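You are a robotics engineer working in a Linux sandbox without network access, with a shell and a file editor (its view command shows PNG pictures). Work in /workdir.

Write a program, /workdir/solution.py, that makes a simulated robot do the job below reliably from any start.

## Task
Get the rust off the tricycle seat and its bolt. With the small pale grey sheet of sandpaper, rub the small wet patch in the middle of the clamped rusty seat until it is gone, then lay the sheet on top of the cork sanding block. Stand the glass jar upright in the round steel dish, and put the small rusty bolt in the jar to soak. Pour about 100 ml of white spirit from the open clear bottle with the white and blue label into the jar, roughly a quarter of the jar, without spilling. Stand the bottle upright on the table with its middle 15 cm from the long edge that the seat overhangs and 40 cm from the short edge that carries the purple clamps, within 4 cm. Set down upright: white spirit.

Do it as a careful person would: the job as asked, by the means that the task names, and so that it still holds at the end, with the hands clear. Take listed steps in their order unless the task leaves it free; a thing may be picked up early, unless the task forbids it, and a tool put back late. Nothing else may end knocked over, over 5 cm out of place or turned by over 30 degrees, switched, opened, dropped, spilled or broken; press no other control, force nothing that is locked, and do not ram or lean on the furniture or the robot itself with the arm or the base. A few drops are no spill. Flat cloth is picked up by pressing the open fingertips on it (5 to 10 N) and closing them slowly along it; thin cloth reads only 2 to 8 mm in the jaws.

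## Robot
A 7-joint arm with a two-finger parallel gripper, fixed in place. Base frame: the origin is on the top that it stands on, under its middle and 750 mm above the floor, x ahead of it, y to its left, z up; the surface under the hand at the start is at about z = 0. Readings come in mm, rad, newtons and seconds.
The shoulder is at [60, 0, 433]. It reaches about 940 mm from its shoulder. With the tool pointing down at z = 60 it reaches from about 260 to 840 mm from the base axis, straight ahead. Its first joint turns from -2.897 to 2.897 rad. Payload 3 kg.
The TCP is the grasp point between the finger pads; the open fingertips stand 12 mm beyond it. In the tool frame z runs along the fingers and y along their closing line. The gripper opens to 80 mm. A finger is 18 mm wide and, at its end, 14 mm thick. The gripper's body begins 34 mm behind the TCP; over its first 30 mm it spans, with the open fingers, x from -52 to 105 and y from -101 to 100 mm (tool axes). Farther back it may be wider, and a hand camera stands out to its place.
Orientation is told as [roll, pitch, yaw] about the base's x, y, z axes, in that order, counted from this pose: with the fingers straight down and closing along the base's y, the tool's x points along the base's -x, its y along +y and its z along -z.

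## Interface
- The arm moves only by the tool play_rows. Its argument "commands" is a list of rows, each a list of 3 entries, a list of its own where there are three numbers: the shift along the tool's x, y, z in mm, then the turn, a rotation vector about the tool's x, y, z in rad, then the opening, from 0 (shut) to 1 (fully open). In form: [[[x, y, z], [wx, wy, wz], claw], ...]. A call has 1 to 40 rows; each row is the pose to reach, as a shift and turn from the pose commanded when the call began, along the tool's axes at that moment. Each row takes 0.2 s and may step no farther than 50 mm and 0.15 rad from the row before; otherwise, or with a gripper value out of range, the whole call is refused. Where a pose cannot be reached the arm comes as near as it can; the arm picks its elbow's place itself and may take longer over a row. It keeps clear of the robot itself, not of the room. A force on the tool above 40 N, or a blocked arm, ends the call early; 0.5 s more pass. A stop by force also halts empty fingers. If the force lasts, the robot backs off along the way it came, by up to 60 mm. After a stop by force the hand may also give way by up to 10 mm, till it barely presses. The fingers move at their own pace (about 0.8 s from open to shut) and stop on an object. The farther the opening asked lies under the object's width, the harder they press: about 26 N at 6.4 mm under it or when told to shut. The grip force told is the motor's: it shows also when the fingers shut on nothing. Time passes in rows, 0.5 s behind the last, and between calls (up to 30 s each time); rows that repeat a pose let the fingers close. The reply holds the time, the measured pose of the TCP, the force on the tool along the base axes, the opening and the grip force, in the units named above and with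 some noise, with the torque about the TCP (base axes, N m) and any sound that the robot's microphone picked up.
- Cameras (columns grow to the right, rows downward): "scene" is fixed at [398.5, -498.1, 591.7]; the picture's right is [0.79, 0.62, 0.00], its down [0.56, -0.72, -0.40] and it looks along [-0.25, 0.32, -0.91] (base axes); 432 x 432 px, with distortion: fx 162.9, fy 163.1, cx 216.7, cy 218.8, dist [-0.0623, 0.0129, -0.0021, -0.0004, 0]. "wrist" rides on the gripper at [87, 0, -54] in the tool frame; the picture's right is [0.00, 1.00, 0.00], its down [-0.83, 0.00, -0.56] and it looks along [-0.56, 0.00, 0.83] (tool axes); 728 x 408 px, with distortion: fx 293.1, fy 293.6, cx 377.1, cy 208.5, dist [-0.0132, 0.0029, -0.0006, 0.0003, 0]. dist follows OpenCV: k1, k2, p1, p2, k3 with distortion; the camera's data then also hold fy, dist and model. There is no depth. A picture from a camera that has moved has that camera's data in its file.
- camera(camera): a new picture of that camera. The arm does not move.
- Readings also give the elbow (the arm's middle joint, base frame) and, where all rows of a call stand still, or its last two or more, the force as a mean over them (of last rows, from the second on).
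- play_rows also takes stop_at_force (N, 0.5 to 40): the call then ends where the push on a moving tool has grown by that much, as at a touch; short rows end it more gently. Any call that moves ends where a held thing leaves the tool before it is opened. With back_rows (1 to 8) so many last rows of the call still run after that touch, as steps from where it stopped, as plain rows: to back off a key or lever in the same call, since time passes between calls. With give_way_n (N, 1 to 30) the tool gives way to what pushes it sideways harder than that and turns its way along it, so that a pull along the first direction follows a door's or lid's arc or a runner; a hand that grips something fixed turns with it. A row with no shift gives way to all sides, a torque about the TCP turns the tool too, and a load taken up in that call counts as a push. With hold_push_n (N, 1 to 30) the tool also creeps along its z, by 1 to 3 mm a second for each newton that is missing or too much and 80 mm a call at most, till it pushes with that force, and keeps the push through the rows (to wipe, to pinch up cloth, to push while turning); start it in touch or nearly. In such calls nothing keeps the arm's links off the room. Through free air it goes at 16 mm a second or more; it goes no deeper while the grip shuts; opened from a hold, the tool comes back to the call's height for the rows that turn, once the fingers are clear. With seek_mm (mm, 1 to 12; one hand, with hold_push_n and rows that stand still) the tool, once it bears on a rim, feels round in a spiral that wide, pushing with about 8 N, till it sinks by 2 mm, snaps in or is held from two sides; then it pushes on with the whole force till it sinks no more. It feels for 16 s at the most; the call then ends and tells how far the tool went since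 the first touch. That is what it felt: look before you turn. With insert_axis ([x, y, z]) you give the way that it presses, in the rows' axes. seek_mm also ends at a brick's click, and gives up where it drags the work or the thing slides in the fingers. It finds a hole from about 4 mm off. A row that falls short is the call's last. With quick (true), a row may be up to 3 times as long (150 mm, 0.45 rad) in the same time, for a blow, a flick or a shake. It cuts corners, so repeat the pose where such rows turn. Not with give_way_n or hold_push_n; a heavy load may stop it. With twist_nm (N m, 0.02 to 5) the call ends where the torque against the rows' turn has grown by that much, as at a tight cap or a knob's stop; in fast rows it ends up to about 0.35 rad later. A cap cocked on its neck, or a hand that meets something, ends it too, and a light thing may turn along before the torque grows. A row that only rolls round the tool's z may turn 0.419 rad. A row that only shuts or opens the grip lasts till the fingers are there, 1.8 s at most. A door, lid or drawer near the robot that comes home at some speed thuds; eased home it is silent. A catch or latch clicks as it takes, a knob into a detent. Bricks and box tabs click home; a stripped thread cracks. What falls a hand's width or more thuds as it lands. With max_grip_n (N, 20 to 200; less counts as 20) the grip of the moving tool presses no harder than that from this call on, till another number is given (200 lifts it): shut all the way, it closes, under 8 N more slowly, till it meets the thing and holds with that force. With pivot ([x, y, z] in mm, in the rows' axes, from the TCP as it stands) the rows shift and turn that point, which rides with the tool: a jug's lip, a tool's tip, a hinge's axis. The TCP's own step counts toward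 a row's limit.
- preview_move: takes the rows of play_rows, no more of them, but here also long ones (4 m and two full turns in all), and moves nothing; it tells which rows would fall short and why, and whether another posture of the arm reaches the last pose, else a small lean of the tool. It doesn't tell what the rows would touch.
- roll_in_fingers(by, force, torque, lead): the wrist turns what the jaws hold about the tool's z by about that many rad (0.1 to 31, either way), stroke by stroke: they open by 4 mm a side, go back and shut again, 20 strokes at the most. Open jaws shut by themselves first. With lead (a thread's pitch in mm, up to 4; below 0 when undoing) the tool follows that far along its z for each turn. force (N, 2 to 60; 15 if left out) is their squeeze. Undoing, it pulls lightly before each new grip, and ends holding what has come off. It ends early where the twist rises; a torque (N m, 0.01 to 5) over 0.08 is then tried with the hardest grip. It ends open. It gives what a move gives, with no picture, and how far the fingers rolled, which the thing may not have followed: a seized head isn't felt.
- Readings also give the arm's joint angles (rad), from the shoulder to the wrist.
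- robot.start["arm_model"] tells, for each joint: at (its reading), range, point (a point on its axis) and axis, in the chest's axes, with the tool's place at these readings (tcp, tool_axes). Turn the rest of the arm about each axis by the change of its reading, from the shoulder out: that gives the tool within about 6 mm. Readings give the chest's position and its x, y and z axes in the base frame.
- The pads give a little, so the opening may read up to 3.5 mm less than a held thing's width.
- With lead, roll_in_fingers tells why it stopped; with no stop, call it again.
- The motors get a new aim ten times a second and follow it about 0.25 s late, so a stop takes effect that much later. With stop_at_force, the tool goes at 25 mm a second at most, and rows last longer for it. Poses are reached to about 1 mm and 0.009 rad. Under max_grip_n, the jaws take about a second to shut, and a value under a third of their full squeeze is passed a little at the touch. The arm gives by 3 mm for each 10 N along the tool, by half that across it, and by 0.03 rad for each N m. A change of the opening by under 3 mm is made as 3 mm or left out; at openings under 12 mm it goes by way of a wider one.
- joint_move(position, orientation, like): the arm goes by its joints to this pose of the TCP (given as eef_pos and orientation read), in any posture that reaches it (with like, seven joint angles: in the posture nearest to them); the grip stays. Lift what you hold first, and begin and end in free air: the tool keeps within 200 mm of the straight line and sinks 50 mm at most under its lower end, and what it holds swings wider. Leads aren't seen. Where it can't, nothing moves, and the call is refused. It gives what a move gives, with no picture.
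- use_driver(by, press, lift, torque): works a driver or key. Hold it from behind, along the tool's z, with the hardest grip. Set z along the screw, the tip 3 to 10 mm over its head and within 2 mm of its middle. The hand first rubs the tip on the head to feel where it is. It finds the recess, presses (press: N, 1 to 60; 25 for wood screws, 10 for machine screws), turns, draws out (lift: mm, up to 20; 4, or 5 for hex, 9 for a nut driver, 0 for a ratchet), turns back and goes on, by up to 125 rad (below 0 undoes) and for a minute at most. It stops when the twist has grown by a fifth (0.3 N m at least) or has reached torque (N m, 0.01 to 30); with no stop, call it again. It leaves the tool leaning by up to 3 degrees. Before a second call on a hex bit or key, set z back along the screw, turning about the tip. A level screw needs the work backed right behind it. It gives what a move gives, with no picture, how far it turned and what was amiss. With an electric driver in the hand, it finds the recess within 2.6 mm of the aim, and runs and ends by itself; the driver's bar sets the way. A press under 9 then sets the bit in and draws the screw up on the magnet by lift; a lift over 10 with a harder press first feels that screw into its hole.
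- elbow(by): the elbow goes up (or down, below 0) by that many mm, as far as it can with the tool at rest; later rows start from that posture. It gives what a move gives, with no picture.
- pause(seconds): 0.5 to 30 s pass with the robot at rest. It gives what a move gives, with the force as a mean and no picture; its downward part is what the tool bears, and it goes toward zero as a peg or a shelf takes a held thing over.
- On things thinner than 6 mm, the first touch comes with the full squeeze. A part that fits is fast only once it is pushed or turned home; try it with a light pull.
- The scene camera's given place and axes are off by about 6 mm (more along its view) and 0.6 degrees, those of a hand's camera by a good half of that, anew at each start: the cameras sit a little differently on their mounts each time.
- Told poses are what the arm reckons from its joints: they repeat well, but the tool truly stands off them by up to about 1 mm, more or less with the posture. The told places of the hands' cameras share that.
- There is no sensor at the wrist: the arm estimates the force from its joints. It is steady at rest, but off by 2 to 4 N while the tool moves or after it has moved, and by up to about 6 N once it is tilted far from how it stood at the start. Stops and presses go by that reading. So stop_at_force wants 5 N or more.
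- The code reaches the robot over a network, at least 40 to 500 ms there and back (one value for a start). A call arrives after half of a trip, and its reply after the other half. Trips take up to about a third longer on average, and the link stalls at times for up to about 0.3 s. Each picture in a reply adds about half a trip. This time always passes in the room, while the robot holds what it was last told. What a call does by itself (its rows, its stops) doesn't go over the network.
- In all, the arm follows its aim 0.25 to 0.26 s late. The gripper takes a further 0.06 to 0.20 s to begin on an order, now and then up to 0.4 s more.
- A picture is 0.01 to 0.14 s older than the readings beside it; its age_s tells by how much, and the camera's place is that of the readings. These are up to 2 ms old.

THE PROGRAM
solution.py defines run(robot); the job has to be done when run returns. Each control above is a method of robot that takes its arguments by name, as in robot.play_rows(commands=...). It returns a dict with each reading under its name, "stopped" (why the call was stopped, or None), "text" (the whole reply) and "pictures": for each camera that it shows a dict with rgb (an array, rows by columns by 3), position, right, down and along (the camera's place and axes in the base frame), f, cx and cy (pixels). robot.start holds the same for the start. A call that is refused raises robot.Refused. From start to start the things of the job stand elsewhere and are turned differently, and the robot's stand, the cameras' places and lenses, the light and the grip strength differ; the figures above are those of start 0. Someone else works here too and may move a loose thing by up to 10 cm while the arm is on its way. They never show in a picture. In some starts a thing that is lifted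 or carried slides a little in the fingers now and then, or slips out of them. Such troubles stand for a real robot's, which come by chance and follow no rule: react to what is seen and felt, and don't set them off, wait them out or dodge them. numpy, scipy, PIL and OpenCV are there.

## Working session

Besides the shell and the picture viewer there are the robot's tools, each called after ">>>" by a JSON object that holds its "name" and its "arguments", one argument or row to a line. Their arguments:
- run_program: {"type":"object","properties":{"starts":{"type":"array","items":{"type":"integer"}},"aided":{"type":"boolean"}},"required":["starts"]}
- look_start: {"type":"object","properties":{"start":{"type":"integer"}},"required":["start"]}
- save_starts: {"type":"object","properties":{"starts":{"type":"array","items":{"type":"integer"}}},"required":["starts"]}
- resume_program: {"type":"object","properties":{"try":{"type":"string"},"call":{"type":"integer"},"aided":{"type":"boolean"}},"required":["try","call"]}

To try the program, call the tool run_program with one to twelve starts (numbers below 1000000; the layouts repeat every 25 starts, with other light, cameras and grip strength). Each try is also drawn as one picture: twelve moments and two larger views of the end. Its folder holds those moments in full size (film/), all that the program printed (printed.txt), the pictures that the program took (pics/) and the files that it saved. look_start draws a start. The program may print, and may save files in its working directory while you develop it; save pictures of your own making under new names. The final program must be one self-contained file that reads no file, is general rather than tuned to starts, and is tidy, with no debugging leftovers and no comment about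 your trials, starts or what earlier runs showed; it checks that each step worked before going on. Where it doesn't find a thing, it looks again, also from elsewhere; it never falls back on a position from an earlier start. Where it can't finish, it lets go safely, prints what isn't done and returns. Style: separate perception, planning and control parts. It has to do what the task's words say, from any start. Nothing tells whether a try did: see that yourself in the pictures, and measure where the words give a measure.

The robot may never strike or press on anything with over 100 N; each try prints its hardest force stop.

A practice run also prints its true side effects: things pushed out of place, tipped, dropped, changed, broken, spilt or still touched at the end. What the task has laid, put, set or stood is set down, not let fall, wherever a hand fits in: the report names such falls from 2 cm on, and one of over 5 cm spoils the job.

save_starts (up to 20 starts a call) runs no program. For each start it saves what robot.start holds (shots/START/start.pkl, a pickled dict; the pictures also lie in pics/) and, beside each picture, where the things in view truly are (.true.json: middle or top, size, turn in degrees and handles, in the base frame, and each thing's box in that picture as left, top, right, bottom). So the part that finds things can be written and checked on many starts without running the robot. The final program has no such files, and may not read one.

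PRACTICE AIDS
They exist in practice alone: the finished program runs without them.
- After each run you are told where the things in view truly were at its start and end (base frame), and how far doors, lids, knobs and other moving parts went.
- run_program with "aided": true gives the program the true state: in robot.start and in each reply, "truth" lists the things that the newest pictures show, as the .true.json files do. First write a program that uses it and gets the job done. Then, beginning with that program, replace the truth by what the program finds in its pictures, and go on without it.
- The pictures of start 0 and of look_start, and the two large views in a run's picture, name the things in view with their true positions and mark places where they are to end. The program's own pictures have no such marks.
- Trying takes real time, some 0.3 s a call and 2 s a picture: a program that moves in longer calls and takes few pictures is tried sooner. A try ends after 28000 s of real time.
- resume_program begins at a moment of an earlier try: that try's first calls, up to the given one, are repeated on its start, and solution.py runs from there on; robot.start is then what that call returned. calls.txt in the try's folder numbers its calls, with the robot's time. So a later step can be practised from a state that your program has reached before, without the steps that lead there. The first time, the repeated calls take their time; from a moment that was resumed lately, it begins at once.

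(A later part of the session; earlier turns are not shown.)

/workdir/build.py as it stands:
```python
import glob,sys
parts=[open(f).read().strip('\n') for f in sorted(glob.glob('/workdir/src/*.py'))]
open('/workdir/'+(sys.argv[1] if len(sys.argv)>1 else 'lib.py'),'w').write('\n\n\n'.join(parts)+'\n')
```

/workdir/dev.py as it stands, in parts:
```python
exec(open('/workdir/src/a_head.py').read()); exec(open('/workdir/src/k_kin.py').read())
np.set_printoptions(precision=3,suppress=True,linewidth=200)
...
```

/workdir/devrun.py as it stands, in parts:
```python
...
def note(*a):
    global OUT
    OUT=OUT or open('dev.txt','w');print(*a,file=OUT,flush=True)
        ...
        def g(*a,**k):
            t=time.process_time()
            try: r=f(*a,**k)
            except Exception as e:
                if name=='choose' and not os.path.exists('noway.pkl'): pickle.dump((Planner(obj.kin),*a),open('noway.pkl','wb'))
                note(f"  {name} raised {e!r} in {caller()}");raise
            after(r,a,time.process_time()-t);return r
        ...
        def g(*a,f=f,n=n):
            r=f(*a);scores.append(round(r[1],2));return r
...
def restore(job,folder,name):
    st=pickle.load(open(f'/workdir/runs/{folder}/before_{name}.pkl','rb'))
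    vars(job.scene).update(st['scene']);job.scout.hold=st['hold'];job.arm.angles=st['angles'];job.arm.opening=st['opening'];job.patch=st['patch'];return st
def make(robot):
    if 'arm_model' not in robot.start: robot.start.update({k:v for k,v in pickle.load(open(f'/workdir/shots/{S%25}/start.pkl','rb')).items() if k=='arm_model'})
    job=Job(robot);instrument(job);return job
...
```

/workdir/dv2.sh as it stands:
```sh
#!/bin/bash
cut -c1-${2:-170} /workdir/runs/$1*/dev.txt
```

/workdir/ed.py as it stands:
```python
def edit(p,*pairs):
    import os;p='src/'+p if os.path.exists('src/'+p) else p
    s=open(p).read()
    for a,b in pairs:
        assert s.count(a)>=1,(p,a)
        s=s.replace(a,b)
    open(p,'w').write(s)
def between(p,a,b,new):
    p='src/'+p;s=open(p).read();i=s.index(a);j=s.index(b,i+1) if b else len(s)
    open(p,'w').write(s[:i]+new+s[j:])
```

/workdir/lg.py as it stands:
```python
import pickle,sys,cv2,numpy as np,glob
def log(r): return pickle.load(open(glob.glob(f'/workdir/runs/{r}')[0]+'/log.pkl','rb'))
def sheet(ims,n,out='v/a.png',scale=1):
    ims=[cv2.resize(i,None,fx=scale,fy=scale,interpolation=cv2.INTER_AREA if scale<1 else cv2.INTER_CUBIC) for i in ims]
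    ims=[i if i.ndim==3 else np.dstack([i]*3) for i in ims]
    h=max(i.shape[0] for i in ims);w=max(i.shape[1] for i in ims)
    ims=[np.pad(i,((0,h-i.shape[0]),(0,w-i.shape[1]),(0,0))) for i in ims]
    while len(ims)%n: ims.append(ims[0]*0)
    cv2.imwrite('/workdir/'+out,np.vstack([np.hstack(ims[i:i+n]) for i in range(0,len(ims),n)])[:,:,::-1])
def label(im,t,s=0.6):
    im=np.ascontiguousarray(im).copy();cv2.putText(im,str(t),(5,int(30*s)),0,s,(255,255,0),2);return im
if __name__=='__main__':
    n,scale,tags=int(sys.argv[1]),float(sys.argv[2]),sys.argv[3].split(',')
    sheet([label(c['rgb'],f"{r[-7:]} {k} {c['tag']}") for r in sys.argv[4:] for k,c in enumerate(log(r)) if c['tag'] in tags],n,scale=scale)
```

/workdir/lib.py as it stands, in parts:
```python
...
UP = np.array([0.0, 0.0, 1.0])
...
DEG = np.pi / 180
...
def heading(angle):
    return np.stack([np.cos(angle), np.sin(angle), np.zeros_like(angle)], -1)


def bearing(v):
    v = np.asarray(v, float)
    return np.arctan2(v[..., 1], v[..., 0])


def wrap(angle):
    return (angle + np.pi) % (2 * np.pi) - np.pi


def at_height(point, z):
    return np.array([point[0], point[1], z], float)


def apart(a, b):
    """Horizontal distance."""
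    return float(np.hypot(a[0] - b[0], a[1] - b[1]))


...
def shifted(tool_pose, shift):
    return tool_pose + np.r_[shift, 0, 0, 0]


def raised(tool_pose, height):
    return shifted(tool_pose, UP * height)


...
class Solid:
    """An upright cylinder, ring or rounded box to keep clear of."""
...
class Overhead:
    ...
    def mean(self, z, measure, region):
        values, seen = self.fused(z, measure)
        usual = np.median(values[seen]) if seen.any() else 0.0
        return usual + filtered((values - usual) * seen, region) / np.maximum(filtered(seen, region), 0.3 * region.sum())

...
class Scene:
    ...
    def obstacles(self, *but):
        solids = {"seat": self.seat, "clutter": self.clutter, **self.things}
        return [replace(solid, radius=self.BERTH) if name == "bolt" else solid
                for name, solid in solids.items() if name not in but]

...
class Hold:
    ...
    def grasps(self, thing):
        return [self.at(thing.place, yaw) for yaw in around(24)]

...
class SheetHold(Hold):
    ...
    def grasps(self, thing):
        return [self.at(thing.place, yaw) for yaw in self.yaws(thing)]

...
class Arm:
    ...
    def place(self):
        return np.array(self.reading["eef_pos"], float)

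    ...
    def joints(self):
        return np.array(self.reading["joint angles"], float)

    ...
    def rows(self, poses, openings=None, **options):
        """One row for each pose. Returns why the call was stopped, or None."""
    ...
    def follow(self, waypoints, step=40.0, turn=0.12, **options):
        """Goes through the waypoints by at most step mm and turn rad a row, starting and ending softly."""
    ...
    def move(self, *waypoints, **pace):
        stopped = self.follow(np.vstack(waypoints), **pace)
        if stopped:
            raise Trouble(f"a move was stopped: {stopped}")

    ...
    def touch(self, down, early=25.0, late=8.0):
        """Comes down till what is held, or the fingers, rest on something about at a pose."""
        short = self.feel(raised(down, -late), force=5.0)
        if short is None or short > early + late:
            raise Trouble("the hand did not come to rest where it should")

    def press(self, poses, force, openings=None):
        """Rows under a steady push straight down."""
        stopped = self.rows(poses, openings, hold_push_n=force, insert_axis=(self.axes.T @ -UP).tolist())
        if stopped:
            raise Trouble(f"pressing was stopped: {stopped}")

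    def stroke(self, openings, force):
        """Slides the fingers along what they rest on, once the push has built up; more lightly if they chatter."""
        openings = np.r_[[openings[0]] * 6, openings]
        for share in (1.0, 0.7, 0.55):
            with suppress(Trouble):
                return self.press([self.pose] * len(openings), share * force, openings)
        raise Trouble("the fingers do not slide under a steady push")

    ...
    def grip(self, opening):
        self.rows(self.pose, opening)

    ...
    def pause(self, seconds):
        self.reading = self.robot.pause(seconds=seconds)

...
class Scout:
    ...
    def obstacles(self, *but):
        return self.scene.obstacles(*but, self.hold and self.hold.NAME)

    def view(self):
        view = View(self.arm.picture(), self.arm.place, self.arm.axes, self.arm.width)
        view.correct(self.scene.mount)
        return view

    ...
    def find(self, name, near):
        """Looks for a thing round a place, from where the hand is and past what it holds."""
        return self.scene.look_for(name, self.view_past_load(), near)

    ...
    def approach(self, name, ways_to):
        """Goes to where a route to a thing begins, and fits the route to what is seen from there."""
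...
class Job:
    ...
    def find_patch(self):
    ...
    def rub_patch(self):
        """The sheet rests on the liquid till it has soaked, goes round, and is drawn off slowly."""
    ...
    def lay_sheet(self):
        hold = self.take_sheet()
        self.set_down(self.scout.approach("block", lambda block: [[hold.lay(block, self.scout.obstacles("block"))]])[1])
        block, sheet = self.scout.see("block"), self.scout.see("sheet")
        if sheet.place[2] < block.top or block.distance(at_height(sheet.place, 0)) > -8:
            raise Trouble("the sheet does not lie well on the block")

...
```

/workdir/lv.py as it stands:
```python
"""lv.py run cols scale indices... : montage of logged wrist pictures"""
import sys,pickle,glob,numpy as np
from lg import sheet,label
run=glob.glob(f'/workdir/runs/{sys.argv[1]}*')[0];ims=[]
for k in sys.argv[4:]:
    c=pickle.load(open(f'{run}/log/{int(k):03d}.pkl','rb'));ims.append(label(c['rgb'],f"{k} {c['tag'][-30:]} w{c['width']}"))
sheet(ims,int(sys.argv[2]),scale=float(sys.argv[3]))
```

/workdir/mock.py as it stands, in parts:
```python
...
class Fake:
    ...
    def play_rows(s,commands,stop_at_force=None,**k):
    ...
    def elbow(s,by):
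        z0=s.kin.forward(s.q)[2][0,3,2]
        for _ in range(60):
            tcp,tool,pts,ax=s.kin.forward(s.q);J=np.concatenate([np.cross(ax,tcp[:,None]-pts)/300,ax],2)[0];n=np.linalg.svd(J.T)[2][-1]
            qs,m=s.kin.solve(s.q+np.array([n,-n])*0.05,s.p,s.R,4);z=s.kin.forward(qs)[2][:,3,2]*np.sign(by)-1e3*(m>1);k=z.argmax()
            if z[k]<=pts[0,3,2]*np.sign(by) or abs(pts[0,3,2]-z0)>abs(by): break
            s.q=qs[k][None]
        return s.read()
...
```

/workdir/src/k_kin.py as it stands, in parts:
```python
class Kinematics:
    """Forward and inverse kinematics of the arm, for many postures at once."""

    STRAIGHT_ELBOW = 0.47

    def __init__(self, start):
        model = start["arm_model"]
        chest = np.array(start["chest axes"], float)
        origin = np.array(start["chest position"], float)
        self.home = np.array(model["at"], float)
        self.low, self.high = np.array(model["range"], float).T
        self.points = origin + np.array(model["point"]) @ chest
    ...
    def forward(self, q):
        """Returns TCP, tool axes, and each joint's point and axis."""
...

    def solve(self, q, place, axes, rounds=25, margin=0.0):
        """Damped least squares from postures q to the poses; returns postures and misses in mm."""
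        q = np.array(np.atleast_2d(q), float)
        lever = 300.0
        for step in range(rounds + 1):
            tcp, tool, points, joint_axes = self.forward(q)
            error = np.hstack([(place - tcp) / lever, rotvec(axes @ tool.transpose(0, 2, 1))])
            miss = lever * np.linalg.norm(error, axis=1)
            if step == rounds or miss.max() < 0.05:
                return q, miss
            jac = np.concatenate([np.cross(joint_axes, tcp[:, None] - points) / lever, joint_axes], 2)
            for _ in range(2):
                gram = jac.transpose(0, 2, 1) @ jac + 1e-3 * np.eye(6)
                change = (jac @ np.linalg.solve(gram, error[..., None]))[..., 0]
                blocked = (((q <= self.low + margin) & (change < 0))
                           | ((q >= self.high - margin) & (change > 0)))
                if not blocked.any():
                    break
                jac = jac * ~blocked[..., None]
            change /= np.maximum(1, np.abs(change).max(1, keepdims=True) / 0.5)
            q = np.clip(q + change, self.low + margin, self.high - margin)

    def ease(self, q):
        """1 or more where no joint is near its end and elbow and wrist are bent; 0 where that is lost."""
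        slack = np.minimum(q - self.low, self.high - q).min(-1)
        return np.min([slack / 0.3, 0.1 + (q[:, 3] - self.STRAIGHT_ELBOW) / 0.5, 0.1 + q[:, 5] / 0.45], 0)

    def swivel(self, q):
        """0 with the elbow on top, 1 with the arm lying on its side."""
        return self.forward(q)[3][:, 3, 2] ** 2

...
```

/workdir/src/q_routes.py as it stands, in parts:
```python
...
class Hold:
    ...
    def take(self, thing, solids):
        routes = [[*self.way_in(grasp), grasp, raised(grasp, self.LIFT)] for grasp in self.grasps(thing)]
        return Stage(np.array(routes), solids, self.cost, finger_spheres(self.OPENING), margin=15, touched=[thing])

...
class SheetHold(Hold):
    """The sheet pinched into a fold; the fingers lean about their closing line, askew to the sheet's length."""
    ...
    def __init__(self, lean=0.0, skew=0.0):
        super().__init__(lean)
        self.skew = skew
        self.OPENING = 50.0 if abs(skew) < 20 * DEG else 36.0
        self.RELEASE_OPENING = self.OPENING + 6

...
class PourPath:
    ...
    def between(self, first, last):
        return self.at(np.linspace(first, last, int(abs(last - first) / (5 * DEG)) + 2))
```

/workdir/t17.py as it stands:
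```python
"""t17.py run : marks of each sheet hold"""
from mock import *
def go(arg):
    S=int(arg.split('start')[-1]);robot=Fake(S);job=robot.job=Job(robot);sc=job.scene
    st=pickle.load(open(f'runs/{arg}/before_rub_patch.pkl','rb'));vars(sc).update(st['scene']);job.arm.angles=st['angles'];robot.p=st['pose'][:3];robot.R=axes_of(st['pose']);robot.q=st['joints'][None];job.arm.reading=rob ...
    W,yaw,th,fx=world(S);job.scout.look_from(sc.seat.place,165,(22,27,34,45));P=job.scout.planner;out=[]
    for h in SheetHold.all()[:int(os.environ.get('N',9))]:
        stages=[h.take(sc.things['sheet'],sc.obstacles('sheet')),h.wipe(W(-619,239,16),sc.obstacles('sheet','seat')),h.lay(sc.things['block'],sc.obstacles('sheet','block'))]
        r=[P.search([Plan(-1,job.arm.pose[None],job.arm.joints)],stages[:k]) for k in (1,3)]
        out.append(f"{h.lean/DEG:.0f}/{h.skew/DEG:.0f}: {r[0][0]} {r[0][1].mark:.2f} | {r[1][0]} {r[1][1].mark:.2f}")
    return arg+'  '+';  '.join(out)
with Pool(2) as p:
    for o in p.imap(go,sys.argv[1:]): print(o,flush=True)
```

```bash
cd /workdir && export OMP_NUM_THREADS=1 OPENBLAS_NUM_THREADS=1 && python - <<'E'
from ed import *
between('k_kin.py','    def ease(self, q):','    def swivel','''    def agility(self, q):
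        """How freely the tool can move in its hardest direction."""
        tcp, _, points, axes = self.forward(q)
        jac = self.jacobian(tcp, points, axes)
        return np.sqrt(np.linalg.eigvalsh(jac.transpose(0, 2, 1) @ jac)[:, 0].clip(0))

    def ease(self, q):
        """1 or more where no joint is near its end, the elbow is bent and the wrist free; 0 where that is lost."""
        slack = np.minimum(q - self.low, self.high - q).min(-1)
        wrist = 0.1 + q[:, 5] / 0.45
        straight = wrist < 1
        if straight.any():
            wrist[straight] = np.maximum(wrist[straight], (self.agility(q[straight]) - 0.08) / 0.15)
        return np.min([slack / 0.3, 0.1 + (q[:, 3] - self.STRAIGHT_ELBOW) / 0.5, wrist], 0)

''')
edit('k_kin.py',('STRAIGHT_ELBOW = 0.47','STRAIGHT_ELBOW, LEVER = 0.47, 300.0'),('        lever = 300.0\n',''),('(place - tcp) / lever','(place - tcp) / self.LEVER'),('miss = lever *','miss = self.LEVER *'),
('jac = np.concatenate([np.cross(joint_axes, tcp[:, None] - points) / lever, joint_axes], 2)','jac = self.jacobian(tcp, points, joint_axes)'),
('    def solve(self, q,','''    def jacobian(self, tcp, points, axes):
        return np.concatenate([np.cross(axes, tcp[:, None] - points) / self.LEVER, axes], 2)

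    def solve(self, q,'''))
edit('q_routes.py',('50.0 if abs(skew) < 20 * DEG else 36.0','50.0 if abs(skew) < 30 * DEG else 36.0'))
E
python build.py; N=6 python t17.py 053_start187 053_start158 053_start174 051_start157 052_start167 051_start160
cat > solution.py <<'E'
import sys;sys.path.insert(0,"/workdir")
from devrun import *
def run(robot):
  try:
    job=make(robot);restore(job,"053_start187","rub_patch");arm=job.arm
    job.patch=job.find_patch()
    hold=SheetHold(0,0);arm.grip(50)
    way,(_,near,grasp,lifted)=job.scout.approach('sheet',lambda t:[[hold.take(t,job.scene.obstacles('sheet'))]])
    def s(tag): note(tag,arm.reading['force'],arm.place-grasp[:3],arm.width,arm.joints.round(2).tolist())
    s('view');arm.move(near,step=25);s('near')
    arm.touch(grasp,6);s('touch');arm.pause(1);s('pause')
    for f in (7,7,7,7):
        arm.press([arm.pose]*3,f);s(f'press {f}')
    note(arm.reading['text'])
    arm.stroke(np.r_[np.arange(hold.OPENING, 12, -4.5), 0, 0, 0], 7.0);s('shut');job.scout.hold=hold
    arm.move(lifted,step=10);s('lifted');job.scout.view()
    job.rub_patch();job.lay_sheet()
  except Exception: note(traceback.format_exc());raise
E
```

```text
053_start187  0/0: 1 0.81 | 3 3.56;  20/0: 0 0.00 | 0 0.00;  -20/0: 1 0.55 | 3 3.40;  -35/0: 0 0.00 | 0 0.00;  0/-25: 1 0.17 | 3 2.88;  0/25: 0 0.00 | 0 0.00
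053_start158  0/0: 0 0.00 | 0 0.00;  20/0: 0 0.00 | 0 0.00;  -20/0: 0 0.00 | 0 0.00;  -35/0: 0 0.00 | 0 0.00;  0/-25: 0 0.00 | 0 0.00;  0/25: 1 -0.16 | 3 2.51
053_start174  0/0: 1 0.25 | 3 3.06;  20/0: 0 0.00 | 0 0.00;  -20/0: 1 0.84 | 3 3.71;  -35/0: 1 -3.03 | 3 -1.78;  0/-25: 1 -0.37 | 3 2.50;  0/25: 1 0.69 | 3 3.54
051_start157  0/0: 1 0.96 | 3 3.08;  20/0: 1 1.07 | 3 3.38;  -20/0: 1 1.02 | 3 3.48;  -35/0: 1 0.75 | 3 3.56;  0/-25: 1 0.29 | 3 3.09;  0/25: 1 0.32 | 3 2.14
052_start167  0/0: 0 0.00 | 0 0.00;  20/0: 0 0.00 | 0 0.00;  -20/0: 1 0.40 | 3 3.25;  -35/0: 0 0.00 | 0 0.00;  0/-25: 1 0.42 | 3 3.29;  0/25: 0 0.00 | 0 0.00
051_start160  0/0: 0 0.00 | 0 0.00;  20/0: 0 0.00 | 0 0.00;  -20/0: 0 0.00 | 0 0.00;  -35/0: 0 0.00 | 0 0.00;  0/-25: 0 0.00 | 0 0.00;  0/25: 0 0.00 | 0 0.00
```

>>> {"name": "resume_program", "arguments": {
  "try": "053_start187",
  "call": 55,
  "aided": true
}}

```text
start 187: the program crashed; ended at 148 s after 11 calls; force stops 1, the hardest at 40 N; side effects: sandpaper is still touched; picture: runs/056_start187/film.png
truly, at the start (base frame, mm): sandpaper middle [380.0, 70.0, 1.0], its own corners [[352.0, 107.0, 0.0], [371.0, 25.0, 0.0], [408.0, 33.0, 0.0], [389.0, 115.0, 0.0]], 100% lying open; sanding block middle [470.0, 56.0, 15.0], turned 13.0 degrees; glass jar middle [107.0, 275.0, 50.0], turned -153.0 degrees; steel parts dish middle [168.0, -203.0, 21.0], turned -82.0 degrees; white spirit bottle middle [498.0, -163.0, 122.0], turned -175.0 degrees; work table top [380.0, -370.0, 0.0], turned -90.0 degrees; lamp head middle [515.0, -291.0, 218.0], turned to 0.0 degrees (shut -30.0, open 30.0); lamp button middle [516.0, -274.0, 145.0], slid to -0.0 (shut 0.0, open 4.0); cordless drill middle [330.0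, -318.0, 146.0], turned -90.0 degrees; work lamp middle [515.0, -298.0, 142.0], turned 88.0 degrees; grey primer can cap middle [588.0, -405.0, 186.0], turned -80.0 degrees; cordless drill wire brush middle [330.0, -463.0, 202.0], turned to 0.0 degrees (shut 0.0, open 360.0); red paint can cap middle [592.0, -490.0, 186.0], turned -105.0 degrees; battery pack middle [515.0, -298.0, 28.0], turned 88.0 degrees; battery pack middle [330.0, -290.0, 28.0], turned -90.0 degrees; grey primer spray can middle [588.0, -405.0, 90.0], turned -80.0 degrees
truly, at the end (base frame, mm): sandpaper middle [379.0, 70.0, 0.0], its own corners [[351.0, 106.0, 0.0], [370.0, 25.0, 0.0], [407.0, 33.0, 0.0], [388.0, 115.0, 0.0]], 100% lying open; sanding block middle [470.0, 56.0, 15.0], turned 13.0 degrees; glass jar middle [107.0, 275.0, 50.0], turned -153.0 degrees; steel parts dish middle [168.0, -203.0, 21.0], turned -82.0 degrees; white spirit bottle middle [498.0, -163.0, 122.0], turned -175.0 degrees; side bar clamp middle [467.0, 345.0, -112.0], turned -77.0 degrees; tricycle seat middle [594.0, 250.0, 8.0], turned -90.0 degrees; side clamp release lever middle [458.0, 383.0, -40.0], turned to -0.0 degrees (shut 0.0, open 12.0); side clamp jaw middle [459.0, 377.0, -72.0], slid to 45.6 (shut 0.0, open 195.0); side clamp trigger middle [447.0, 430.0, -93.0], turned to -0.0 degrees (shut 0.0, open 17.0); corner bar clamp middle [630.0, 351.0, -112.0], turned -88.0 degrees; battery pack middle [515.0, -298.0, 28.0], turned 88.0 degrees; work lamp middle [515.0, -298.0, 142.0], turned 88.0 degrees; corner clamp release lever middle [629.0, 389.0, -40.0], turned to -0.0 degrees (shut 0.0, open 12.0); corner clamp jaw middle [629.0, 384.0, -72.0], slid to 45.6 (shut 0.0, open 195.0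); lamp head middle [515.0, -291.0, 218.0], turned to 0.0 degrees (shut -30.0, open 30.0)
truly, parts that move: lamp head turns from -30 (shut) to 30 (open) degrees: 0 at the start, 0 to 0 on the way, 0 at the end; lamp button slides from 0 (shut) to 4 (open) mm: -0 at the start, -0 to -0 on the way, -0 at the end; cordless drill wire brush turns from 0 (shut) to 360 (open) degrees: 0 at the start, 0 to 0 on the way, 0 at the end; side clamp release lever turns from 0 (shut) to 12 (open) degrees: -0 at the start, -0 to -0 on the way, -0 at the end; side clamp jaw slides from 0 (shut) to 195 (open) mm: 45.6 at the start, 45.6 to 45.6 on the way, 45.6 at the end; corner clamp release lever turns from 0 (shut) to 12 (open) degrees: -0 at the start, -0 to -0 on the way, -0 at the end; corner clamp jaw slides from 0 (shut) to 195 (open) mm: 45.6 at the start, 45.6 to 45.6 on the way, 45.6 at the end; corner clamp trigger turns from 0 (shut) to 17 (open) degrees: -0 at the start, -0 to -0 on the way, -0 at the end
Traceback (most recent call last):
  File "solution.py", line 13, in run
    arm.press([arm.pose]*3,f);s(f'press {f}')
    ~~~~~~~~~^^^^^^^^^^^^^^^^
  File "/workdir/lib.py", line 1795, in press
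    raise Trouble(f"pressing was stopped: {stopped}")
lib.Trouble: pressing was stopped: stopped in row 3: the force on the tool passed its limit at 40 N (the readings are from after the stop); the commanded pose is now the measured one
```

```bash
cd /workdir && ./dv2.sh 056 260; python lv.py 056 3 0.62 0 1 2 3 4 5
```

```text
  jump ok off 78 sink 0 len 268 dq 0.01
#0 patch [-619.3  239.4] 1145 0.58
#1 look sheet [-439.6   -0.4    0. ] [0.93, 0.07, -0.39] err 0.5
view [0.3, -0.5, -0.2] [  0.5   0.9 100.8] 50.0 [0.24, 0.32, 0.04, 2.87, 0.26, -0.05, -3.37]
near [0.3, 0.0, 0.8] [ 0.3  0.1 24.4] 50.0 [0.18, 0.65, 0.08, 2.74, 0.2, -0.25, -3.34]
  touch 1.8 w 50.0 F [0.3, 0.0, 0.8] -> [0.6, -1.1, 0.4]
touch [0.6, -1.1, 0.4] [-0.2 -0.3  1.8] 50.0 [0.17, 0.74, 0.08, 2.7, 0.18, -0.3, -3.33]
pause [0.6, -1.0, 0.1] [-0.1 -0.3  1.9] 50.0 [0.17, 0.74, 0.08, 2.7, 0.18, -0.3, -3.33]
  STOP stopped in row 3: the force on the tool passed its limit at 40 N (the readings are from after the stop); the commanded p press [-439.3   -0.6   13.7]
Traceback (most recent call last):
  File "solution.py", line 13, in run
    arm.press([arm.pose]*3,f);s(f'press {f}')
    ~~~~~~~~~^^^^^^^^^^^^^^^^
  File "/workdir/lib.py", line 1795, in press
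    raise Trouble(f"pressing was stopped: {stopped}")
lib.Trouble: pressing was stopped: stopped in row 3: the force on the tool passed its limit at 40 N (the readings are from after the stop); the commanded pose is now the measured one
Traceback (most recent call last):
  File "/workdir/lv.py", line 6, in <module>
    c=pickle.load(open(f'{run}/log/{int(k):03d}.pkl','rb'));ims.append(label(c['rgb'],f"{k} {c['tag'][-30:]} w{c['width']}"))
                  ~~~~^^^^^^^^^^^^^^^^^^^^^^^^^^^^^^^^^^^^
FileNotFoundError: [Errno 2] No such file or directory: '/workdir/runs/056_start187/log/002.pkl'
```

View /workdir/v/a.png

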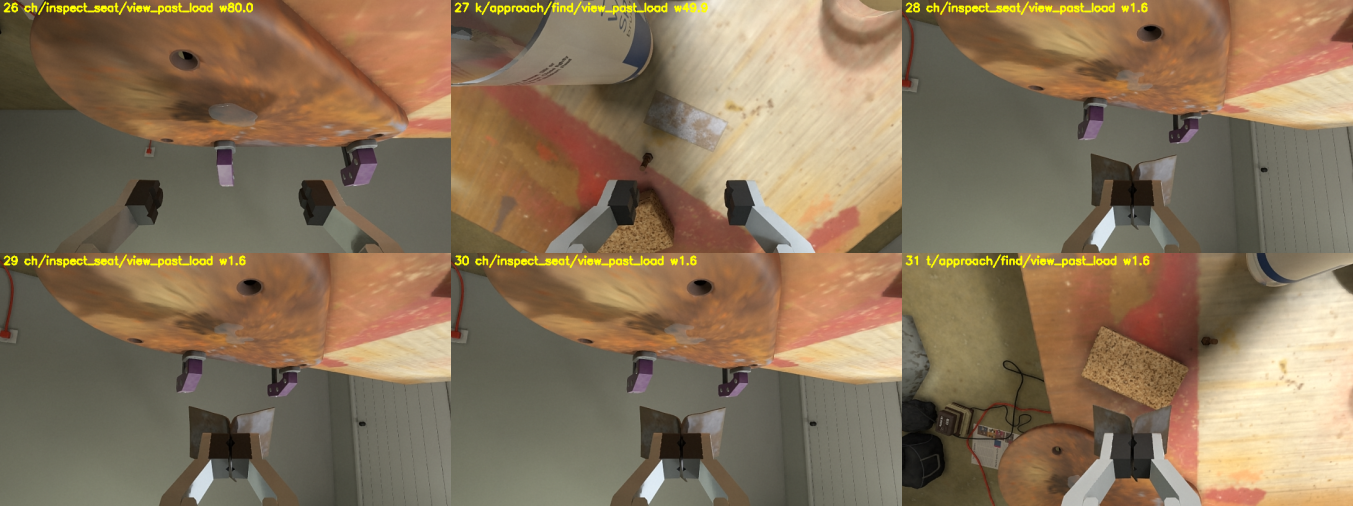

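```bash
cd /workdir; rm v/a.png; cat > solution.py <<'E'
import sys;sys.path.insert(0,"/workdir")
from devrun import *
def run(robot):
  try:
    job=make(robot);restore(job,"053_start187","rub_patch");arm=job.arm
    job.patch=job.find_patch()
    hold=SheetHold(0,0);arm.grip(50)
    way,(_,near,grasp,lifted)=job.scout.approach('sheet',lambda t:[[hold.take(t,job.scene.obstacles('sheet'))]])
    def s(tag): note(tag,arm.reading['force'],(arm.place-grasp[:3])[2].round(1),arm.width,arm.reading['stopped'],{k:v for k,v in arm.reading.items() if 'mean' in k})
    s('view');arm.move(near,step=25);s('near')
    arm.touch(grasp,6);s('touch');arm.pause(1);s('pause');note(arm.reading['text'])
    for k in range(6):
        arm.rows([raised(arm.pose,-z) for z in (0.25,0.5,0.5,0.5,0.5)]);s(f'down {0.5*k+0.5}')
        if k==3: note(arm.reading['text'])
        for j in range(3): arm.rows([arm.pose]*2);s('   still')
    for o in np.r_[np.arange(45,12,-4.5)]:
        arm.rows([arm.pose],o);s(f'o {o}')
    arm.rows([arm.pose]*2,0);s('shut');job.scout.hold=hold
    arm.move(lifted,step=10);s('lifted');job.scout.view()
  except Exception: note(traceback.format_exc())
E
```

```text
(no output)
```

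>>> {"name": "resume_program", "arguments": {
  "try": "053_start187",
  "call": 55,
  "aided": true
}}

```text
start 187: the program ran to its end; ended at 195 s after 45 calls; force stops 1, the hardest at 40 N; side effects: none; picture: runs/057_start187/film.png
truly, at the start (base frame, mm): sandpaper middle [380.0, 70.0, 1.0], its own corners [[352.0, 107.0, 0.0], [371.0, 25.0, 0.0], [408.0, 33.0, 0.0], [389.0, 115.0, 0.0]], 100% lying open; sanding block middle [470.0, 56.0, 15.0], turned 13.0 degrees; glass jar middle [107.0, 275.0, 50.0], turned -153.0 degrees; steel parts dish middle [168.0, -203.0, 21.0], turned -82.0 degrees; white spirit bottle middle [498.0, -163.0, 122.0], turned -175.0 degrees; work table top [380.0, -370.0, 0.0], turned -90.0 degrees; lamp head middle [515.0, -291.0, 218.0], turned to 0.0 degrees (shut -30.0, open 30.0); lamp button middle [516.0, -274.0, 145.0], slid to -0.0 (shut 0.0, open 4.0); cordless drill middle [330.0, -318.0, 146.0], turned -90.0 degrees; work lamp middle [515.0, -298.0, 142.0], turned 88.0 degrees; grey primer can cap middle [588.0, -405.0, 186.0], turned -80.0 degrees; cordless drill wire brush middle [330.0, -463.0, 202.0], turned to 0.0 degrees (shut 0.0, open 360.0); red paint can cap middle [592.0, -490.0, 186.0], turned -105.0 degrees; battery pack middle [515.0, -298.0, 28.0], turned 88.0 degrees; battery pack middle [330.0, -290.0, 28.0], turned -90.0 degrees; grey primer spray can middle [588.0, -405.0, 90.0], turned -80.0 degrees
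truly, at the end (base frame, mm): sandpaper middle [350.0, 65.0, 1.0], its own corners [[322.0, 101.0, 0.0], [342.0, 19.0, 0.0], [379.0, 29.0, 0.0], [359.0, 110.0, 0.0]], 100% lying open; sanding block middle [470.0, 56.0, 15.0], turned 13.0 degrees; glass jar middle [107.0, 275.0, 50.0], turned -153.0 degrees; steel parts dish middle [168.0, -203.0, 21.0], turned -82.0 degrees; rusty bolt middle [262.0, 29.0, 15.0], turned -63.0 degrees; white spirit bottle middle [498.0, -163.0, 122.0], turned -175.0 degrees; work table top [380.0, -370.0, 0.0], turned -90.0 degrees; tricycle seat middle [594.0, 250.0, 8.0], turned -90.0 degrees; side bar clamp middle [467.0, 345.0, -112.0], turned -77.0 degrees; side clamp release lever middle [458.0, 383.0, -40.0], turned to -0.0 degrees (shut 0.0, open 12.0); side clamp jaw middle [459.0, 377.0, -72.0], slid to 45.6 (shut 0.0, open 195.0); battery pack middle [330.0, -290.0, 28.0], turned -90.0 degrees; cordless drill middle [330.0, -318.0, 146.0], turned -90.0 degrees; corner bar clamp middle [630.0, 351.0, -112.0], turned -88.0 degrees; work lamp middle [515.0, -298.0, 142.0], turned 88.0 degrees; battery pack middle [515.0, -298.0, 28.0], turned 88.0 degrees
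truly, parts that move: lamp head turns from -30 (shut) to 30 (open) degrees: 0 at the start, 0 to 0 on the way, 0 at the end; lamp button slides from 0 (shut) to 4 (open) mm: -0 at the start, -0 to -0 on the way, -0 at the end; cordless drill wire brush turns from 0 (shut) to 360 (open) degrees: 0 at the start, 0 to 0 on the way, 0 at the end; side clamp release lever turns from 0 (shut) to 12 (open) degrees: -0 at the start, -0 to -0 on the way, -0 at the end; side clamp jaw slides from 0 (shut) to 195 (open) mm: 45.6 at the start, 45.6 to 45.6 on the way, 45.6 at the end; corner clamp release lever turns from 0 (shut) to 12 (open) degrees: -0 at the start, -0 to -0 on the way, -0 at the end; corner clamp jaw slides from 0 (shut) to 195 (open) mm: 45.6 at the start, 45.6 to 45.6 on the way, 45.6 at the end; corner clamp trigger turns from 0 (shut) to 17 (open) degrees: -0 at the start, -0 to -0 on the way, -0 at the end
```

```bash
cd /workdir && ./dv2.sh 057 260
```

```text
  jump ok off 78 sink 0 len 268 dq 0.01
#0 patch [-619.3  239.4] 1145 0.58
#1 look sheet [-439.6   -0.4    0. ] [0.93, 0.06, -0.39] err 0.5
view [0.6, -0.3, -0.2] 100.5 50.0 None {}
near [0.2, -0.2, 1.2] 25.0 50.0 None {}
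  touch 1.8 w 50.0 F [0.2, -0.2, 1.2] -> [0.7, -0.9, 0.4]
touch [0.7, -0.9, 0.4] 1.8 50.0 stopped in row 11: the force on the tool changed by as much as was asked; the commanded pose now lies on the row's line, as far along as the tool got {}
pause [0.8, -0.9, 0.3] 1.8 50.0 None {'mean force': [0.72, -0.89, 0.32]}
clock: 146.9
eef_pos: [379.8, 69.7, 13.8]
orientation: [0.0, 0.0, -2.894]
force: [0.8, -0.9, 0.3]
mean force: [0.72, -0.89, 0.32]
moment: [0.03, 0.12, 0.0]
gripper_width: 50.0
grip_force: 0.0
joint angles: [0.173, 0.737, 0.07, 2.702, 0.159, -0.298, -3.316]
elbow: [328.0, 53.1, 612.0]
chest position: [-0.0, -0.0, 432.8]
chest axes: [[1.0, 0.0, 0.0], [0.0, 1.0, 0.0], [0.0, 0.0, 1.0]]
down 0.5 [0.7, -0.8, 0.2] 1.8 50.0 None {'mean force': [0.71, -0.9, 0.26]}
  STOP stopped in row 2: the force on the tool passed its limit at 40 N (the readings are from after the stop); the commanded p  [-440.    -0.7   13.8]
   still [-0.4, 0.2, 2.0] 1.8 50.0 stopped in row 2: the force on the tool passed its limit at 40 N (the readings are from after the stop); the commanded pose is now the measured one {}
   still [-0.2, 0.0, 0.6] 2.8 50.0 None {}
   still [-0.3, 0.0, 0.6] 2.7 50.0 None {}
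down 1.0 [-0.2, -0.1, 0.7] 2.7 50.0 None {'mean force': [-0.25, -0.01, 0.77]}
   still [-0.3, 0.0, 0.7] 2.7 50.0 None {}
   still [-0.1, -0.3, 1.0] 2.6 50.0 None {}
   still [0.0, -0.3, 0.9] 2.6 50.0 None {}
down 1.5 [-0.3, -0.5, 1.6] 1.7 50.0 None {'mean force': [-0.22, -0.48, 1.61]}
   still [-0.3, -0.5, 1.6] 1.7 50.0 None {}
   still [0.0, -0.5, 1.1] 1.7 50.0 None {}
   still [0.0, -0.6, 1.3] 1.7 50.0 None {}
down 2.0 [0.0, -0.5, 1.3] 1.7 50.0 None {'mean force': [-0.08, -0.48, 1.18]}
clock: 165.6
eef_pos: [379.5, 70.0, 13.7]
orientation: [0.0, 0.0, -2.894]
force: [0.0, -0.5, 1.3]
mean force: [-0.08, -0.48, 1.18]
moment: [0.01, 0.05, -0.02]
gripper_width: 50.0
grip_force: 0.0
joint angles: [0.175, 0.737, 0.068, 2.704, 0.154, -0.3, -3.311]
elbow: [328.1, 53.0, 612.1]
joints allow a turn about the tool's z of: [6.283, -1.745]
chest position: [-0.0, -0.0, 432.8]
chest axes: [[1.0, 0.0, 0.0], [0.0, 1.0, 0.0], [0.0, 0.0, 1.0]]
stops so far: 1, the hardest at 40 N
   still [0.2, -0.7, 5.3] 1.6 50.0 None {}
   still [-0.9, -0.4, 1.7] 2.0 50.0 None {}
   still [2.0, -0.4, 2.2] 1.9 50.0 None {}
down 2.5 [-0.1, -1.3, 2.0] 1.7 50.0 None {'mean force': [-0.42, -1.13, 3.47]}
   still [0.1, -0.5, 1.2] 1.9 50.0 None {}
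   still [-0.5, -0.4, 1.2] 1.9 50.0 None {}
   still [0.1, -1.1, 1.1] 1.8 50.0 None {}
down 3.0 [1.5, 0.1, 1.3] 2.0 50.0 None {'mean force': [0.11, -0.17, 4.74]}
   still [1.6, -0.2, 1.4] 1.9 50.0 None {}
   still [2.2, -0.3, 1.2] 1.9 50.0 None {}
   still [1.7, 0.3, 0.6] 1.9 50.0 None {}
o 45.0 [1.1, 0.4, 1.9] 2.2 43.2 None {}
o 40.5 [-3.9, -0.6, 27.6] 1.5 40.1 None {}
o 36.0 [0.3, -1.1, 7.1] 1.4 36.2 None {}
o 31.5 [-0.4, -0.4, 0.6] 1.7 30.6 None {}
o 27.0 [-0.3, -0.1, 0.8] 1.7 26.6 None {}
o 22.5 [-0.1, -0.2, 0.4] 1.6 22.6 None {}
o 18.0 [-0.5, -0.1, 0.6] 1.4 17.6 None {}
o 13.5 [-0.4, -0.2, 0.4] 1.4 13.6 None {}
shut [-0.4, -0.1, 0.4] 1.2 0.0 None {}
lifted [0.3, -0.3, -0.7] 60.1 0.0 None {}
```

```bash
cd /workdir && for r in 047 048 049 050; do ls -d runs/$r*; cut -c1-170 runs/$r*/dev.txt | head -34; done; grep -H -B3 "held sheet" runs/04[2-6]*/dev.txt | grep -E "plan|raised" | cut -c1-100
```

```text
runs/047_start162
runs/048_start162
runs/049_start162
runs/050_start133
runs/042_start104/dev.txt-  plan approach way0 J mark 0.87 lean 0 9s
runs/042_start115/dev.txt-  plan approach way2 J mark 0.66 lean -20 17s
runs/043_start102/dev.txt-  plan approach way3 J mark 0.55 lean -35 100s
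runs/043_start104/dev.txt-  plan approach way0 J mark 0.86 lean 0 17s
runs/043_start121/dev.txt-  plan approach way3  mark 0.67 lean -35 8s
runs/043_start123/dev.txt-  plan approach way4 J mark -0.38 lean 0 17s
runs/044_start126/dev.txt-  choose raised NoWay('there is no clear way for the arm') in clear_doubts
runs/044_start129/dev.txt-  plan approach way0 J mark 0.86 lean 0 13s
runs/046_start133/dev.txt-  plan approach way23  mark -1.82 lean -50 9s
runs/046_start151/dev.txt-  plan approach way0  mark 0.39 lean 0 14scut: 'runs/047*/dev.txt': No such file or directory
cut: 'runs/048*/dev.txt': No such file or directory
cut: 'runs/049*/dev.txt': No such file or directory
cut: 'runs/050*/dev.txt': No such file or directory
```

```bash
cd /workdir && cat > solution.py <<'E'
import sys;sys.path.insert(0,"/workdir")
from devrun import *
def run(robot):
  try:
    job=make(robot);restore(job,"053_start187","rub_patch");arm=job.arm
    job.patch=job.find_patch()
    hold=SheetHold(0,0);arm.grip(50)
    way,(top,near,grasp,lifted)=job.scout.approach('sheet',lambda t:[[hold.take(t,job.scene.obstacles('sheet'))]])
    def test(tag,g,forces=(4,7)):
        arm.move(raised(g,12),step=15);arm.follow(raised(g,-8),1.0,stop_at_force=5.0);o=[]
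        for f in forces:
            r=[]
            for k in range(4):
                st=robot.play_rows(commands=[[[0,0,0],[0,0,0],arm.opening/80]]*4,hold_push_n=f,insert_axis=(arm.axes.T@-UP).tolist());arm.reading=st
                r.append(f"{'STOP' if st['stopped'] else ''}{st['force'][2]:.0f}/{st.get('mean force',[0,0,-1])[2]:.0f}@{arm.place[2]-g[2]:.1f}")
            o.append(f"{f}N "+' '.join(r))
        note(tag,arm.joints.round(1).tolist(),' | '.join(o));arm.move(raised(g,40),step=15)
    test('table',shifted(grasp,heading(grasp[3])*50*np.sign(-np.cos(grasp[3]))))
    test('planar',grasp)
    for by in (-40,-60):
        arm.reading=robot.elbow(by=by);s=job.scout.find('sheet',grasp[:3]);g=min(hold.grasps(s),key=lambda g:abs(wrap(g[3]-grasp[3])));g[3]=grasp[3]+wrap(g[3]-grasp[3])
        test(f'elbow{by}',g)
    for o in (30,64):
        arm.grip(o);s=job.scout.find('sheet',grasp[:3]) or s;g=min(hold.grasps(s),key=lambda g:abs(wrap(g[3]-grasp[3])));g[3]=grasp[3]+wrap(g[3]-grasp[3]);test(f'open{o}',g)
  except Exception: note(traceback.format_exc())
E
```

```text
(no output)
```

>>> {"name": "resume_program", "arguments": {
  "try": "053_start187",
  "call": 55,
  "aided": false
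}}

```text
start 187: the program ran to its end; ended at 303 s after 81 calls; force stops 15, the hardest at 40 N; side effects: none; picture: runs/058_start187/film.png
truly, at the start (base frame, mm): sandpaper middle [380.0, 70.0, 1.0], its own corners [[352.0, 107.0, 0.0], [371.0, 25.0, 0.0], [408.0, 33.0, 0.0], [389.0, 115.0, 0.0]], 100% lying open; sanding block middle [470.0, 56.0, 15.0], turned 13.0 degrees; glass jar middle [107.0, 275.0, 50.0], turned -153.0 degrees; steel parts dish middle [168.0, -203.0, 21.0], turned -82.0 degrees; white spirit bottle middle [498.0, -163.0, 122.0], turned -175.0 degrees; work table top [380.0, -370.0, 0.0], turned -90.0 degrees; lamp head middle [515.0, -291.0, 218.0], turned to 0.0 degrees (shut -30.0, open 30.0); lamp button middle [516.0, -274.0, 145.0], slid to -0.0 (shut 0.0, open 4.0); cordless drill middle [330.0, -318.0, 146.0], turned -90.0 degrees; work lamp middle [515.0, -298.0, 142.0], turned 88.0 degrees; grey primer can cap middle [588.0, -405.0, 186.0], turned -80.0 degrees; cordless drill wire brush middle [330.0, -463.0, 202.0], turned to 0.0 degrees (shut 0.0, open 360.0); red paint can cap middle [592.0, -490.0, 186.0], turned -105.0 degrees; battery pack middle [515.0, -298.0, 28.0], turned 88.0 degrees; battery pack middle [330.0, -290.0, 28.0], turned -90.0 degrees; grey primer spray can middle [588.0, -405.0, 90.0], turned -80.0 degrees
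truly, at the end (base frame, mm): sandpaper middle [304.0, 42.0, 1.0], its own corners [[266.0, 69.0, 0.0], [309.0, -3.0, 0.0], [342.0, 16.0, 0.0], [299.0, 88.0, 0.0]], 100% lying open; sanding block middle [470.0, 56.0, 15.0], turned 13.0 degrees; glass jar middle [107.0, 275.0, 50.0], turned -153.0 degrees; rusty bolt middle [262.0, 29.0, 15.0], turned -63.0 degrees; white spirit bottle middle [498.0, -163.0, 122.0], turned -175.0 degrees; work table top [380.0, -370.0, 0.0], turned -90.0 degrees; battery pack middle [330.0, -290.0, 28.0], turned -90.0 degrees; side bar clamp middle [467.0, 345.0, -112.0], turned -77.0 degrees; tricycle seat middle [594.0, 250.0, 8.0], turned -90.0 degrees; cordless drill middle [330.0, -318.0, 146.0], turned -90.0 degrees; side clamp release lever middle [458.0, 383.0, -40.0], turned to -0.0 degrees (shut 0.0, open 12.0); side clamp jaw middle [459.0, 377.0, -72.0], slid to 45.6 (shut 0.0, open 195.0); battery pack middle [515.0, -298.0, 28.0], turned 88.0 degrees; work lamp middle [515.0, -298.0, 142.0], turned 88.0 degrees; lamp head middle [515.0, -291.0, 218.0], turned to 0.0 degrees (shut -30.0, open 30.0); side clamp trigger middle [447.0, 430.0, -93.0], turned to -0.0 degrees (shut 0.0, open 17.0)
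truly, parts that move: lamp head turns from -30 (shut) to 30 (open) degrees: 0 at the start, 0 to 0 on the way, 0 at the end; lamp button slides from 0 (shut) to 4 (open) mm: -0 at the start, -0 to -0 on the way, -0 at the end; cordless drill wire brush turns from 0 (shut) to 360 (open) degrees: 0 at the start, 0 to 0 on the way, 0 at the end; side clamp release lever turns from 0 (shut) to 12 (open) degrees: -0 at the start, -0 to -0 on the way, -0 at the end; side clamp jaw slides from 0 (shut) to 195 (open) mm: 45.6 at the start, 45.6 to 45.6 on the way, 45.6 at the end; corner clamp release lever turns from 0 (shut) to 12 (open) degrees: -0 at the start, -0 to -0 on the way, -0 at the end; corner clamp jaw slides from 0 (shut) to 195 (open) mm: 45.6 at the start, 45.6 to 45.6 on the way, 45.6 at the end; corner clamp trigger turns from 0 (shut) to 17 (open) degrees: -0 at the start, -0 to -0 on the way, -0 at the end
```

```bash
cd /workdir && ./dv2.sh 058 260
```

```text
  jump ok off 78 sink 0 len 269 dq 0.01
#0 patch [-619.4  239.2] 1149 0.58
#1 look sheet [-439.6   -0.4    0. ] [0.92, 0.04, -0.38] 
table [0.2, 0.8, 0.1, 2.8, 0.1, -0.4, -3.3] 4N 4/3@0.7 4/3@0.7 3/3@0.7 4/3@0.7 | 7N 6/7@0.5 7/7@0.5 7/7@0.5 7/7@0.5
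planar [0.2, 0.7, 0.0, 2.7, 0.1, -0.3, -3.2] 4N 1/4@2.0 3/4@1.7 2/5@2.0 2/4@1.8 | 7N STOP2/9@1.8 STOP2/7@2.9 STOP1/7@2.6 STOP-0/7@2.0
#2 look sheet [-438.4  -11.6    0. ] [0.81, -0.05, -0.35] 
elbow-40 [0.6, 0.9, -0.5, 2.6, -1.0, -0.5, -2.2] 4N STOP1/5@2.8 23/4@1.6 3/5@1.8 3/4@2.1 | 7N 2/7@2.0 STOP6/7@1.7 STOP6/7@1.7 STOP7/7@1.8
#3 look sheet [-428.4  -30.4    0. ] [0.8, -0.13, -0.36] 
elbow-60 [0.6, 0.8, -0.5, 2.7, -0.9, -0.5, -2.5] 4N 2/4@1.9 2/5@2.0 2/4@1.7 1/4@1.8 | 7N STOP2/8@1.7 3/7@2.2 2/7@2.0 STOP3/11@2.7
#4 look sheet [-418.4  -41.6    0. ] [0.79, -0.12, -0.31] 
open30 [0.6, 0.9, -0.5, 2.7, -0.8, -0.5, -2.6] 4N 1/4@2.0 16/4@1.7 2/4@2.1 14/4@1.7 | 7N STOP3/7@1.9 2/7@2.3 3/6@2.3 STOP1/10@2.1
#5 look sheet [-412.1  -59.1    0. ] [0.73, -0.14, -0.33] 
open64 [0.4, 0.8, -0.3, 2.8, -0.4, -0.5, -3.0] 4N 2/5@2.3 3/3@1.8 2/4@1.8 1/4@1.8 | 7N 3/7@2.2 STOP1/7@1.9 STOP2/7@1.6 STOP2/7@1.5
```

```bash
cd /workdir; cat > pinch.py <<'E'
from devrun import *
def rig(robot,folder,variants,lean=0,reps=3):
  try:
    job=make(robot);restore(job,folder,"rub_patch");arm=job.arm
    job.patch=job.find_patch()
    hold=SheetHold(lean*DEG,0);arm.grip(50)
    way,(top,near,grasp,lifted)=job.scout.approach('sheet',lambda t:[[hold.take(t,job.scene.obstacles('sheet'))]])
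    def truth():
        t=[t for t in robot.camera(camera='wrist')['truth'] if t['name']=='sandpaper']
        if not t: return None
        c=np.array(t[0]['own_corners']);e=np.roll(c,-1,0)-c;L=np.linalg.norm(e,axis=1);k=L.argmax() ;return c.mean(0),bearing(e[k]-e[(k+2)%4]),(L[k]+L[(k+2)%4])/2,t[0]['top_z']
    res={}
    for rep in range(reps):
      for name,v in variants.items():
        c,yaw,L0,z0=truth();g=min(hold.grasps(Solid(at_height(c,0),0,1,yaw=yaw)),key=lambda g:abs(wrap(g[3]-grasp[3])));g[3]=grasp[3]+wrap(g[3]-grasp[3])
        if apart(g,grasp)>45: note('walked off');return
        arm.move(raised(g,12),step=15);arm.touch(g,6)
        st=v(arm);c1,_,L,z=truth();res.setdefault(name,[]).append(f"{'S' if st else ''}{L0:.0f}-{L0-L:.0f}/{50-arm.width:.0f} z{z:.0f} mv{apart(c,c1):.0f}")
        note(name,res[name][-1]);arm.opening=arm.width;arm.move(raised(g,45),step=15);arm.grip(50)
  except Exception: note(traceback.format_exc())
def push(f,dwell,step,to=28):
    def v(arm):
        o=np.r_[[50]*dwell,np.arange(50-step,to,-step),to,to]
        return arm.rows([arm.pose]*len(o),o,hold_push_n=f,insert_axis=(arm.axes.T@-UP).tolist())
    return v
E
cat > solution.py <<'E'
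import sys;sys.path.insert(0,"/workdir")
from pinch import *
def run(robot): rig(robot,"053_start187",{'4slow':push(4,3,4.5),'4fast':push(4,3,30),'2.5slow':push(2.5,3,4.5),'5.5fast':push(5.5,3,30)})
E
```

```text
(no output)
```

>>> {"name": "resume_program", "arguments": {
  "try": "053_start187",
  "call": 55,
  "aided": true
}}

```text
start 187: the program ran to its end; ended at 257 s after 91 calls; force stops 0; side effects: none; picture: runs/059_start187/film.png
truly, at the start (base frame, mm): sandpaper middle [380.0, 70.0, 1.0], its own corners [[352.0, 107.0, 0.0], [371.0, 25.0, 0.0], [408.0, 33.0, 0.0], [389.0, 115.0, 0.0]], 100% lying open; sanding block middle [470.0, 56.0, 15.0], turned 13.0 degrees; glass jar middle [107.0, 275.0, 50.0], turned -153.0 degrees; steel parts dish middle [168.0, -203.0, 21.0], turned -82.0 degrees; white spirit bottle middle [498.0, -163.0, 122.0], turned -175.0 degrees; work table top [380.0, -370.0, 0.0], turned -90.0 degrees; lamp head middle [515.0, -291.0, 218.0], turned to 0.0 degrees (shut -30.0, open 30.0); lamp button middle [516.0, -274.0, 145.0], slid to -0.0 (shut 0.0, open 4.0); cordless drill middle [330.0, -318.0, 146.0], turned -90.0 degrees; work lamp middle [515.0, -298.0, 142.0], turned 88.0 degrees; grey primer can cap middle [588.0, -405.0, 186.0], turned -80.0 degrees; cordless drill wire brush middle [330.0, -463.0, 202.0], turned to 0.0 degrees (shut 0.0, open 360.0); red paint can cap middle [592.0, -490.0, 186.0], turned -105.0 degrees; battery pack middle [515.0, -298.0, 28.0], turned 88.0 degrees; battery pack middle [330.0, -290.0, 28.0], turned -90.0 degrees; grey primer spray can middle [588.0, -405.0, 90.0], turned -80.0 degrees
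truly, at the end (base frame, mm): sandpaper middle [377.0, 26.0, 5.0], its own corners [[354.0, 56.0, 0.0], [362.0, -8.0, 7.0], [399.0, -2.0, 8.0], [391.0, 61.0, 0.0]], 87% lying open; sanding block middle [470.0, 56.0, 15.0], turned 13.0 degrees; glass jar middle [107.0, 275.0, 50.0], turned -153.0 degrees; steel parts dish middle [168.0, -203.0, 21.0], turned -82.0 degrees; rusty bolt middle [262.0, 29.0, 15.0], turned -63.0 degrees; white spirit bottle middle [498.0, -163.0, 122.0], turned -175.0 degrees; battery pack middle [330.0, -290.0, 28.0], turned -90.0 degrees; tricycle seat middle [594.0, 250.0, 8.0], turned -90.0 degrees; side bar clamp middle [467.0, 345.0, -112.0], turned -77.0 degrees; battery pack middle [515.0, -298.0, 28.0], turned 88.0 degrees; cordless drill middle [330.0, -318.0, 146.0], turned -90.0 degrees; work lamp middle [515.0, -298.0, 142.0], turned 88.0 degrees; side clamp release lever middle [458.0, 383.0, -40.0], turned to -0.0 degrees (shut 0.0, open 12.0); side clamp jaw middle [459.0, 377.0, -72.0], slid to 45.6 (shut 0.0, open 195.0); lamp head middle [515.0, -291.0, 218.0], turned to 0.0 degrees (shut -30.0, open 30.0); corner bar clamp middle [630.0, 351.0, -112.0], turned -88.0 degrees
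truly, parts that move: lamp head turns from -30 (shut) to 30 (open) degrees: 0 at the start, 0 to 0 on the way, 0 at the end; lamp button slides from 0 (shut) to 4 (open) mm: -0 at the start, -0 to -0 on the way, -0 at the end; cordless drill wire brush turns from 0 (shut) to 360 (open) degrees: 0 at the start, 0 to 0 on the way, 0 at the end; side clamp release lever turns from 0 (shut) to 12 (open) degrees: -0 at the start, -0 to -0 on the way, -0 at the end; side clamp jaw slides from 0 (shut) to 195 (open) mm: 45.6 at the start, 45.6 to 45.6 on the way, 45.6 at the end; corner clamp release lever turns from 0 (shut) to 12 (open) degrees: -0 at the start, -0 to -0 on the way, -0 at the end; corner clamp jaw slides from 0 (shut) to 195 (open) mm: 45.6 at the start, 45.6 to 45.6 on the way, 45.6 at the end; corner clamp trigger turns from 0 (shut) to 17 (open) degrees: -0 at the start, -0 to -0 on the way, -0 at the end
```

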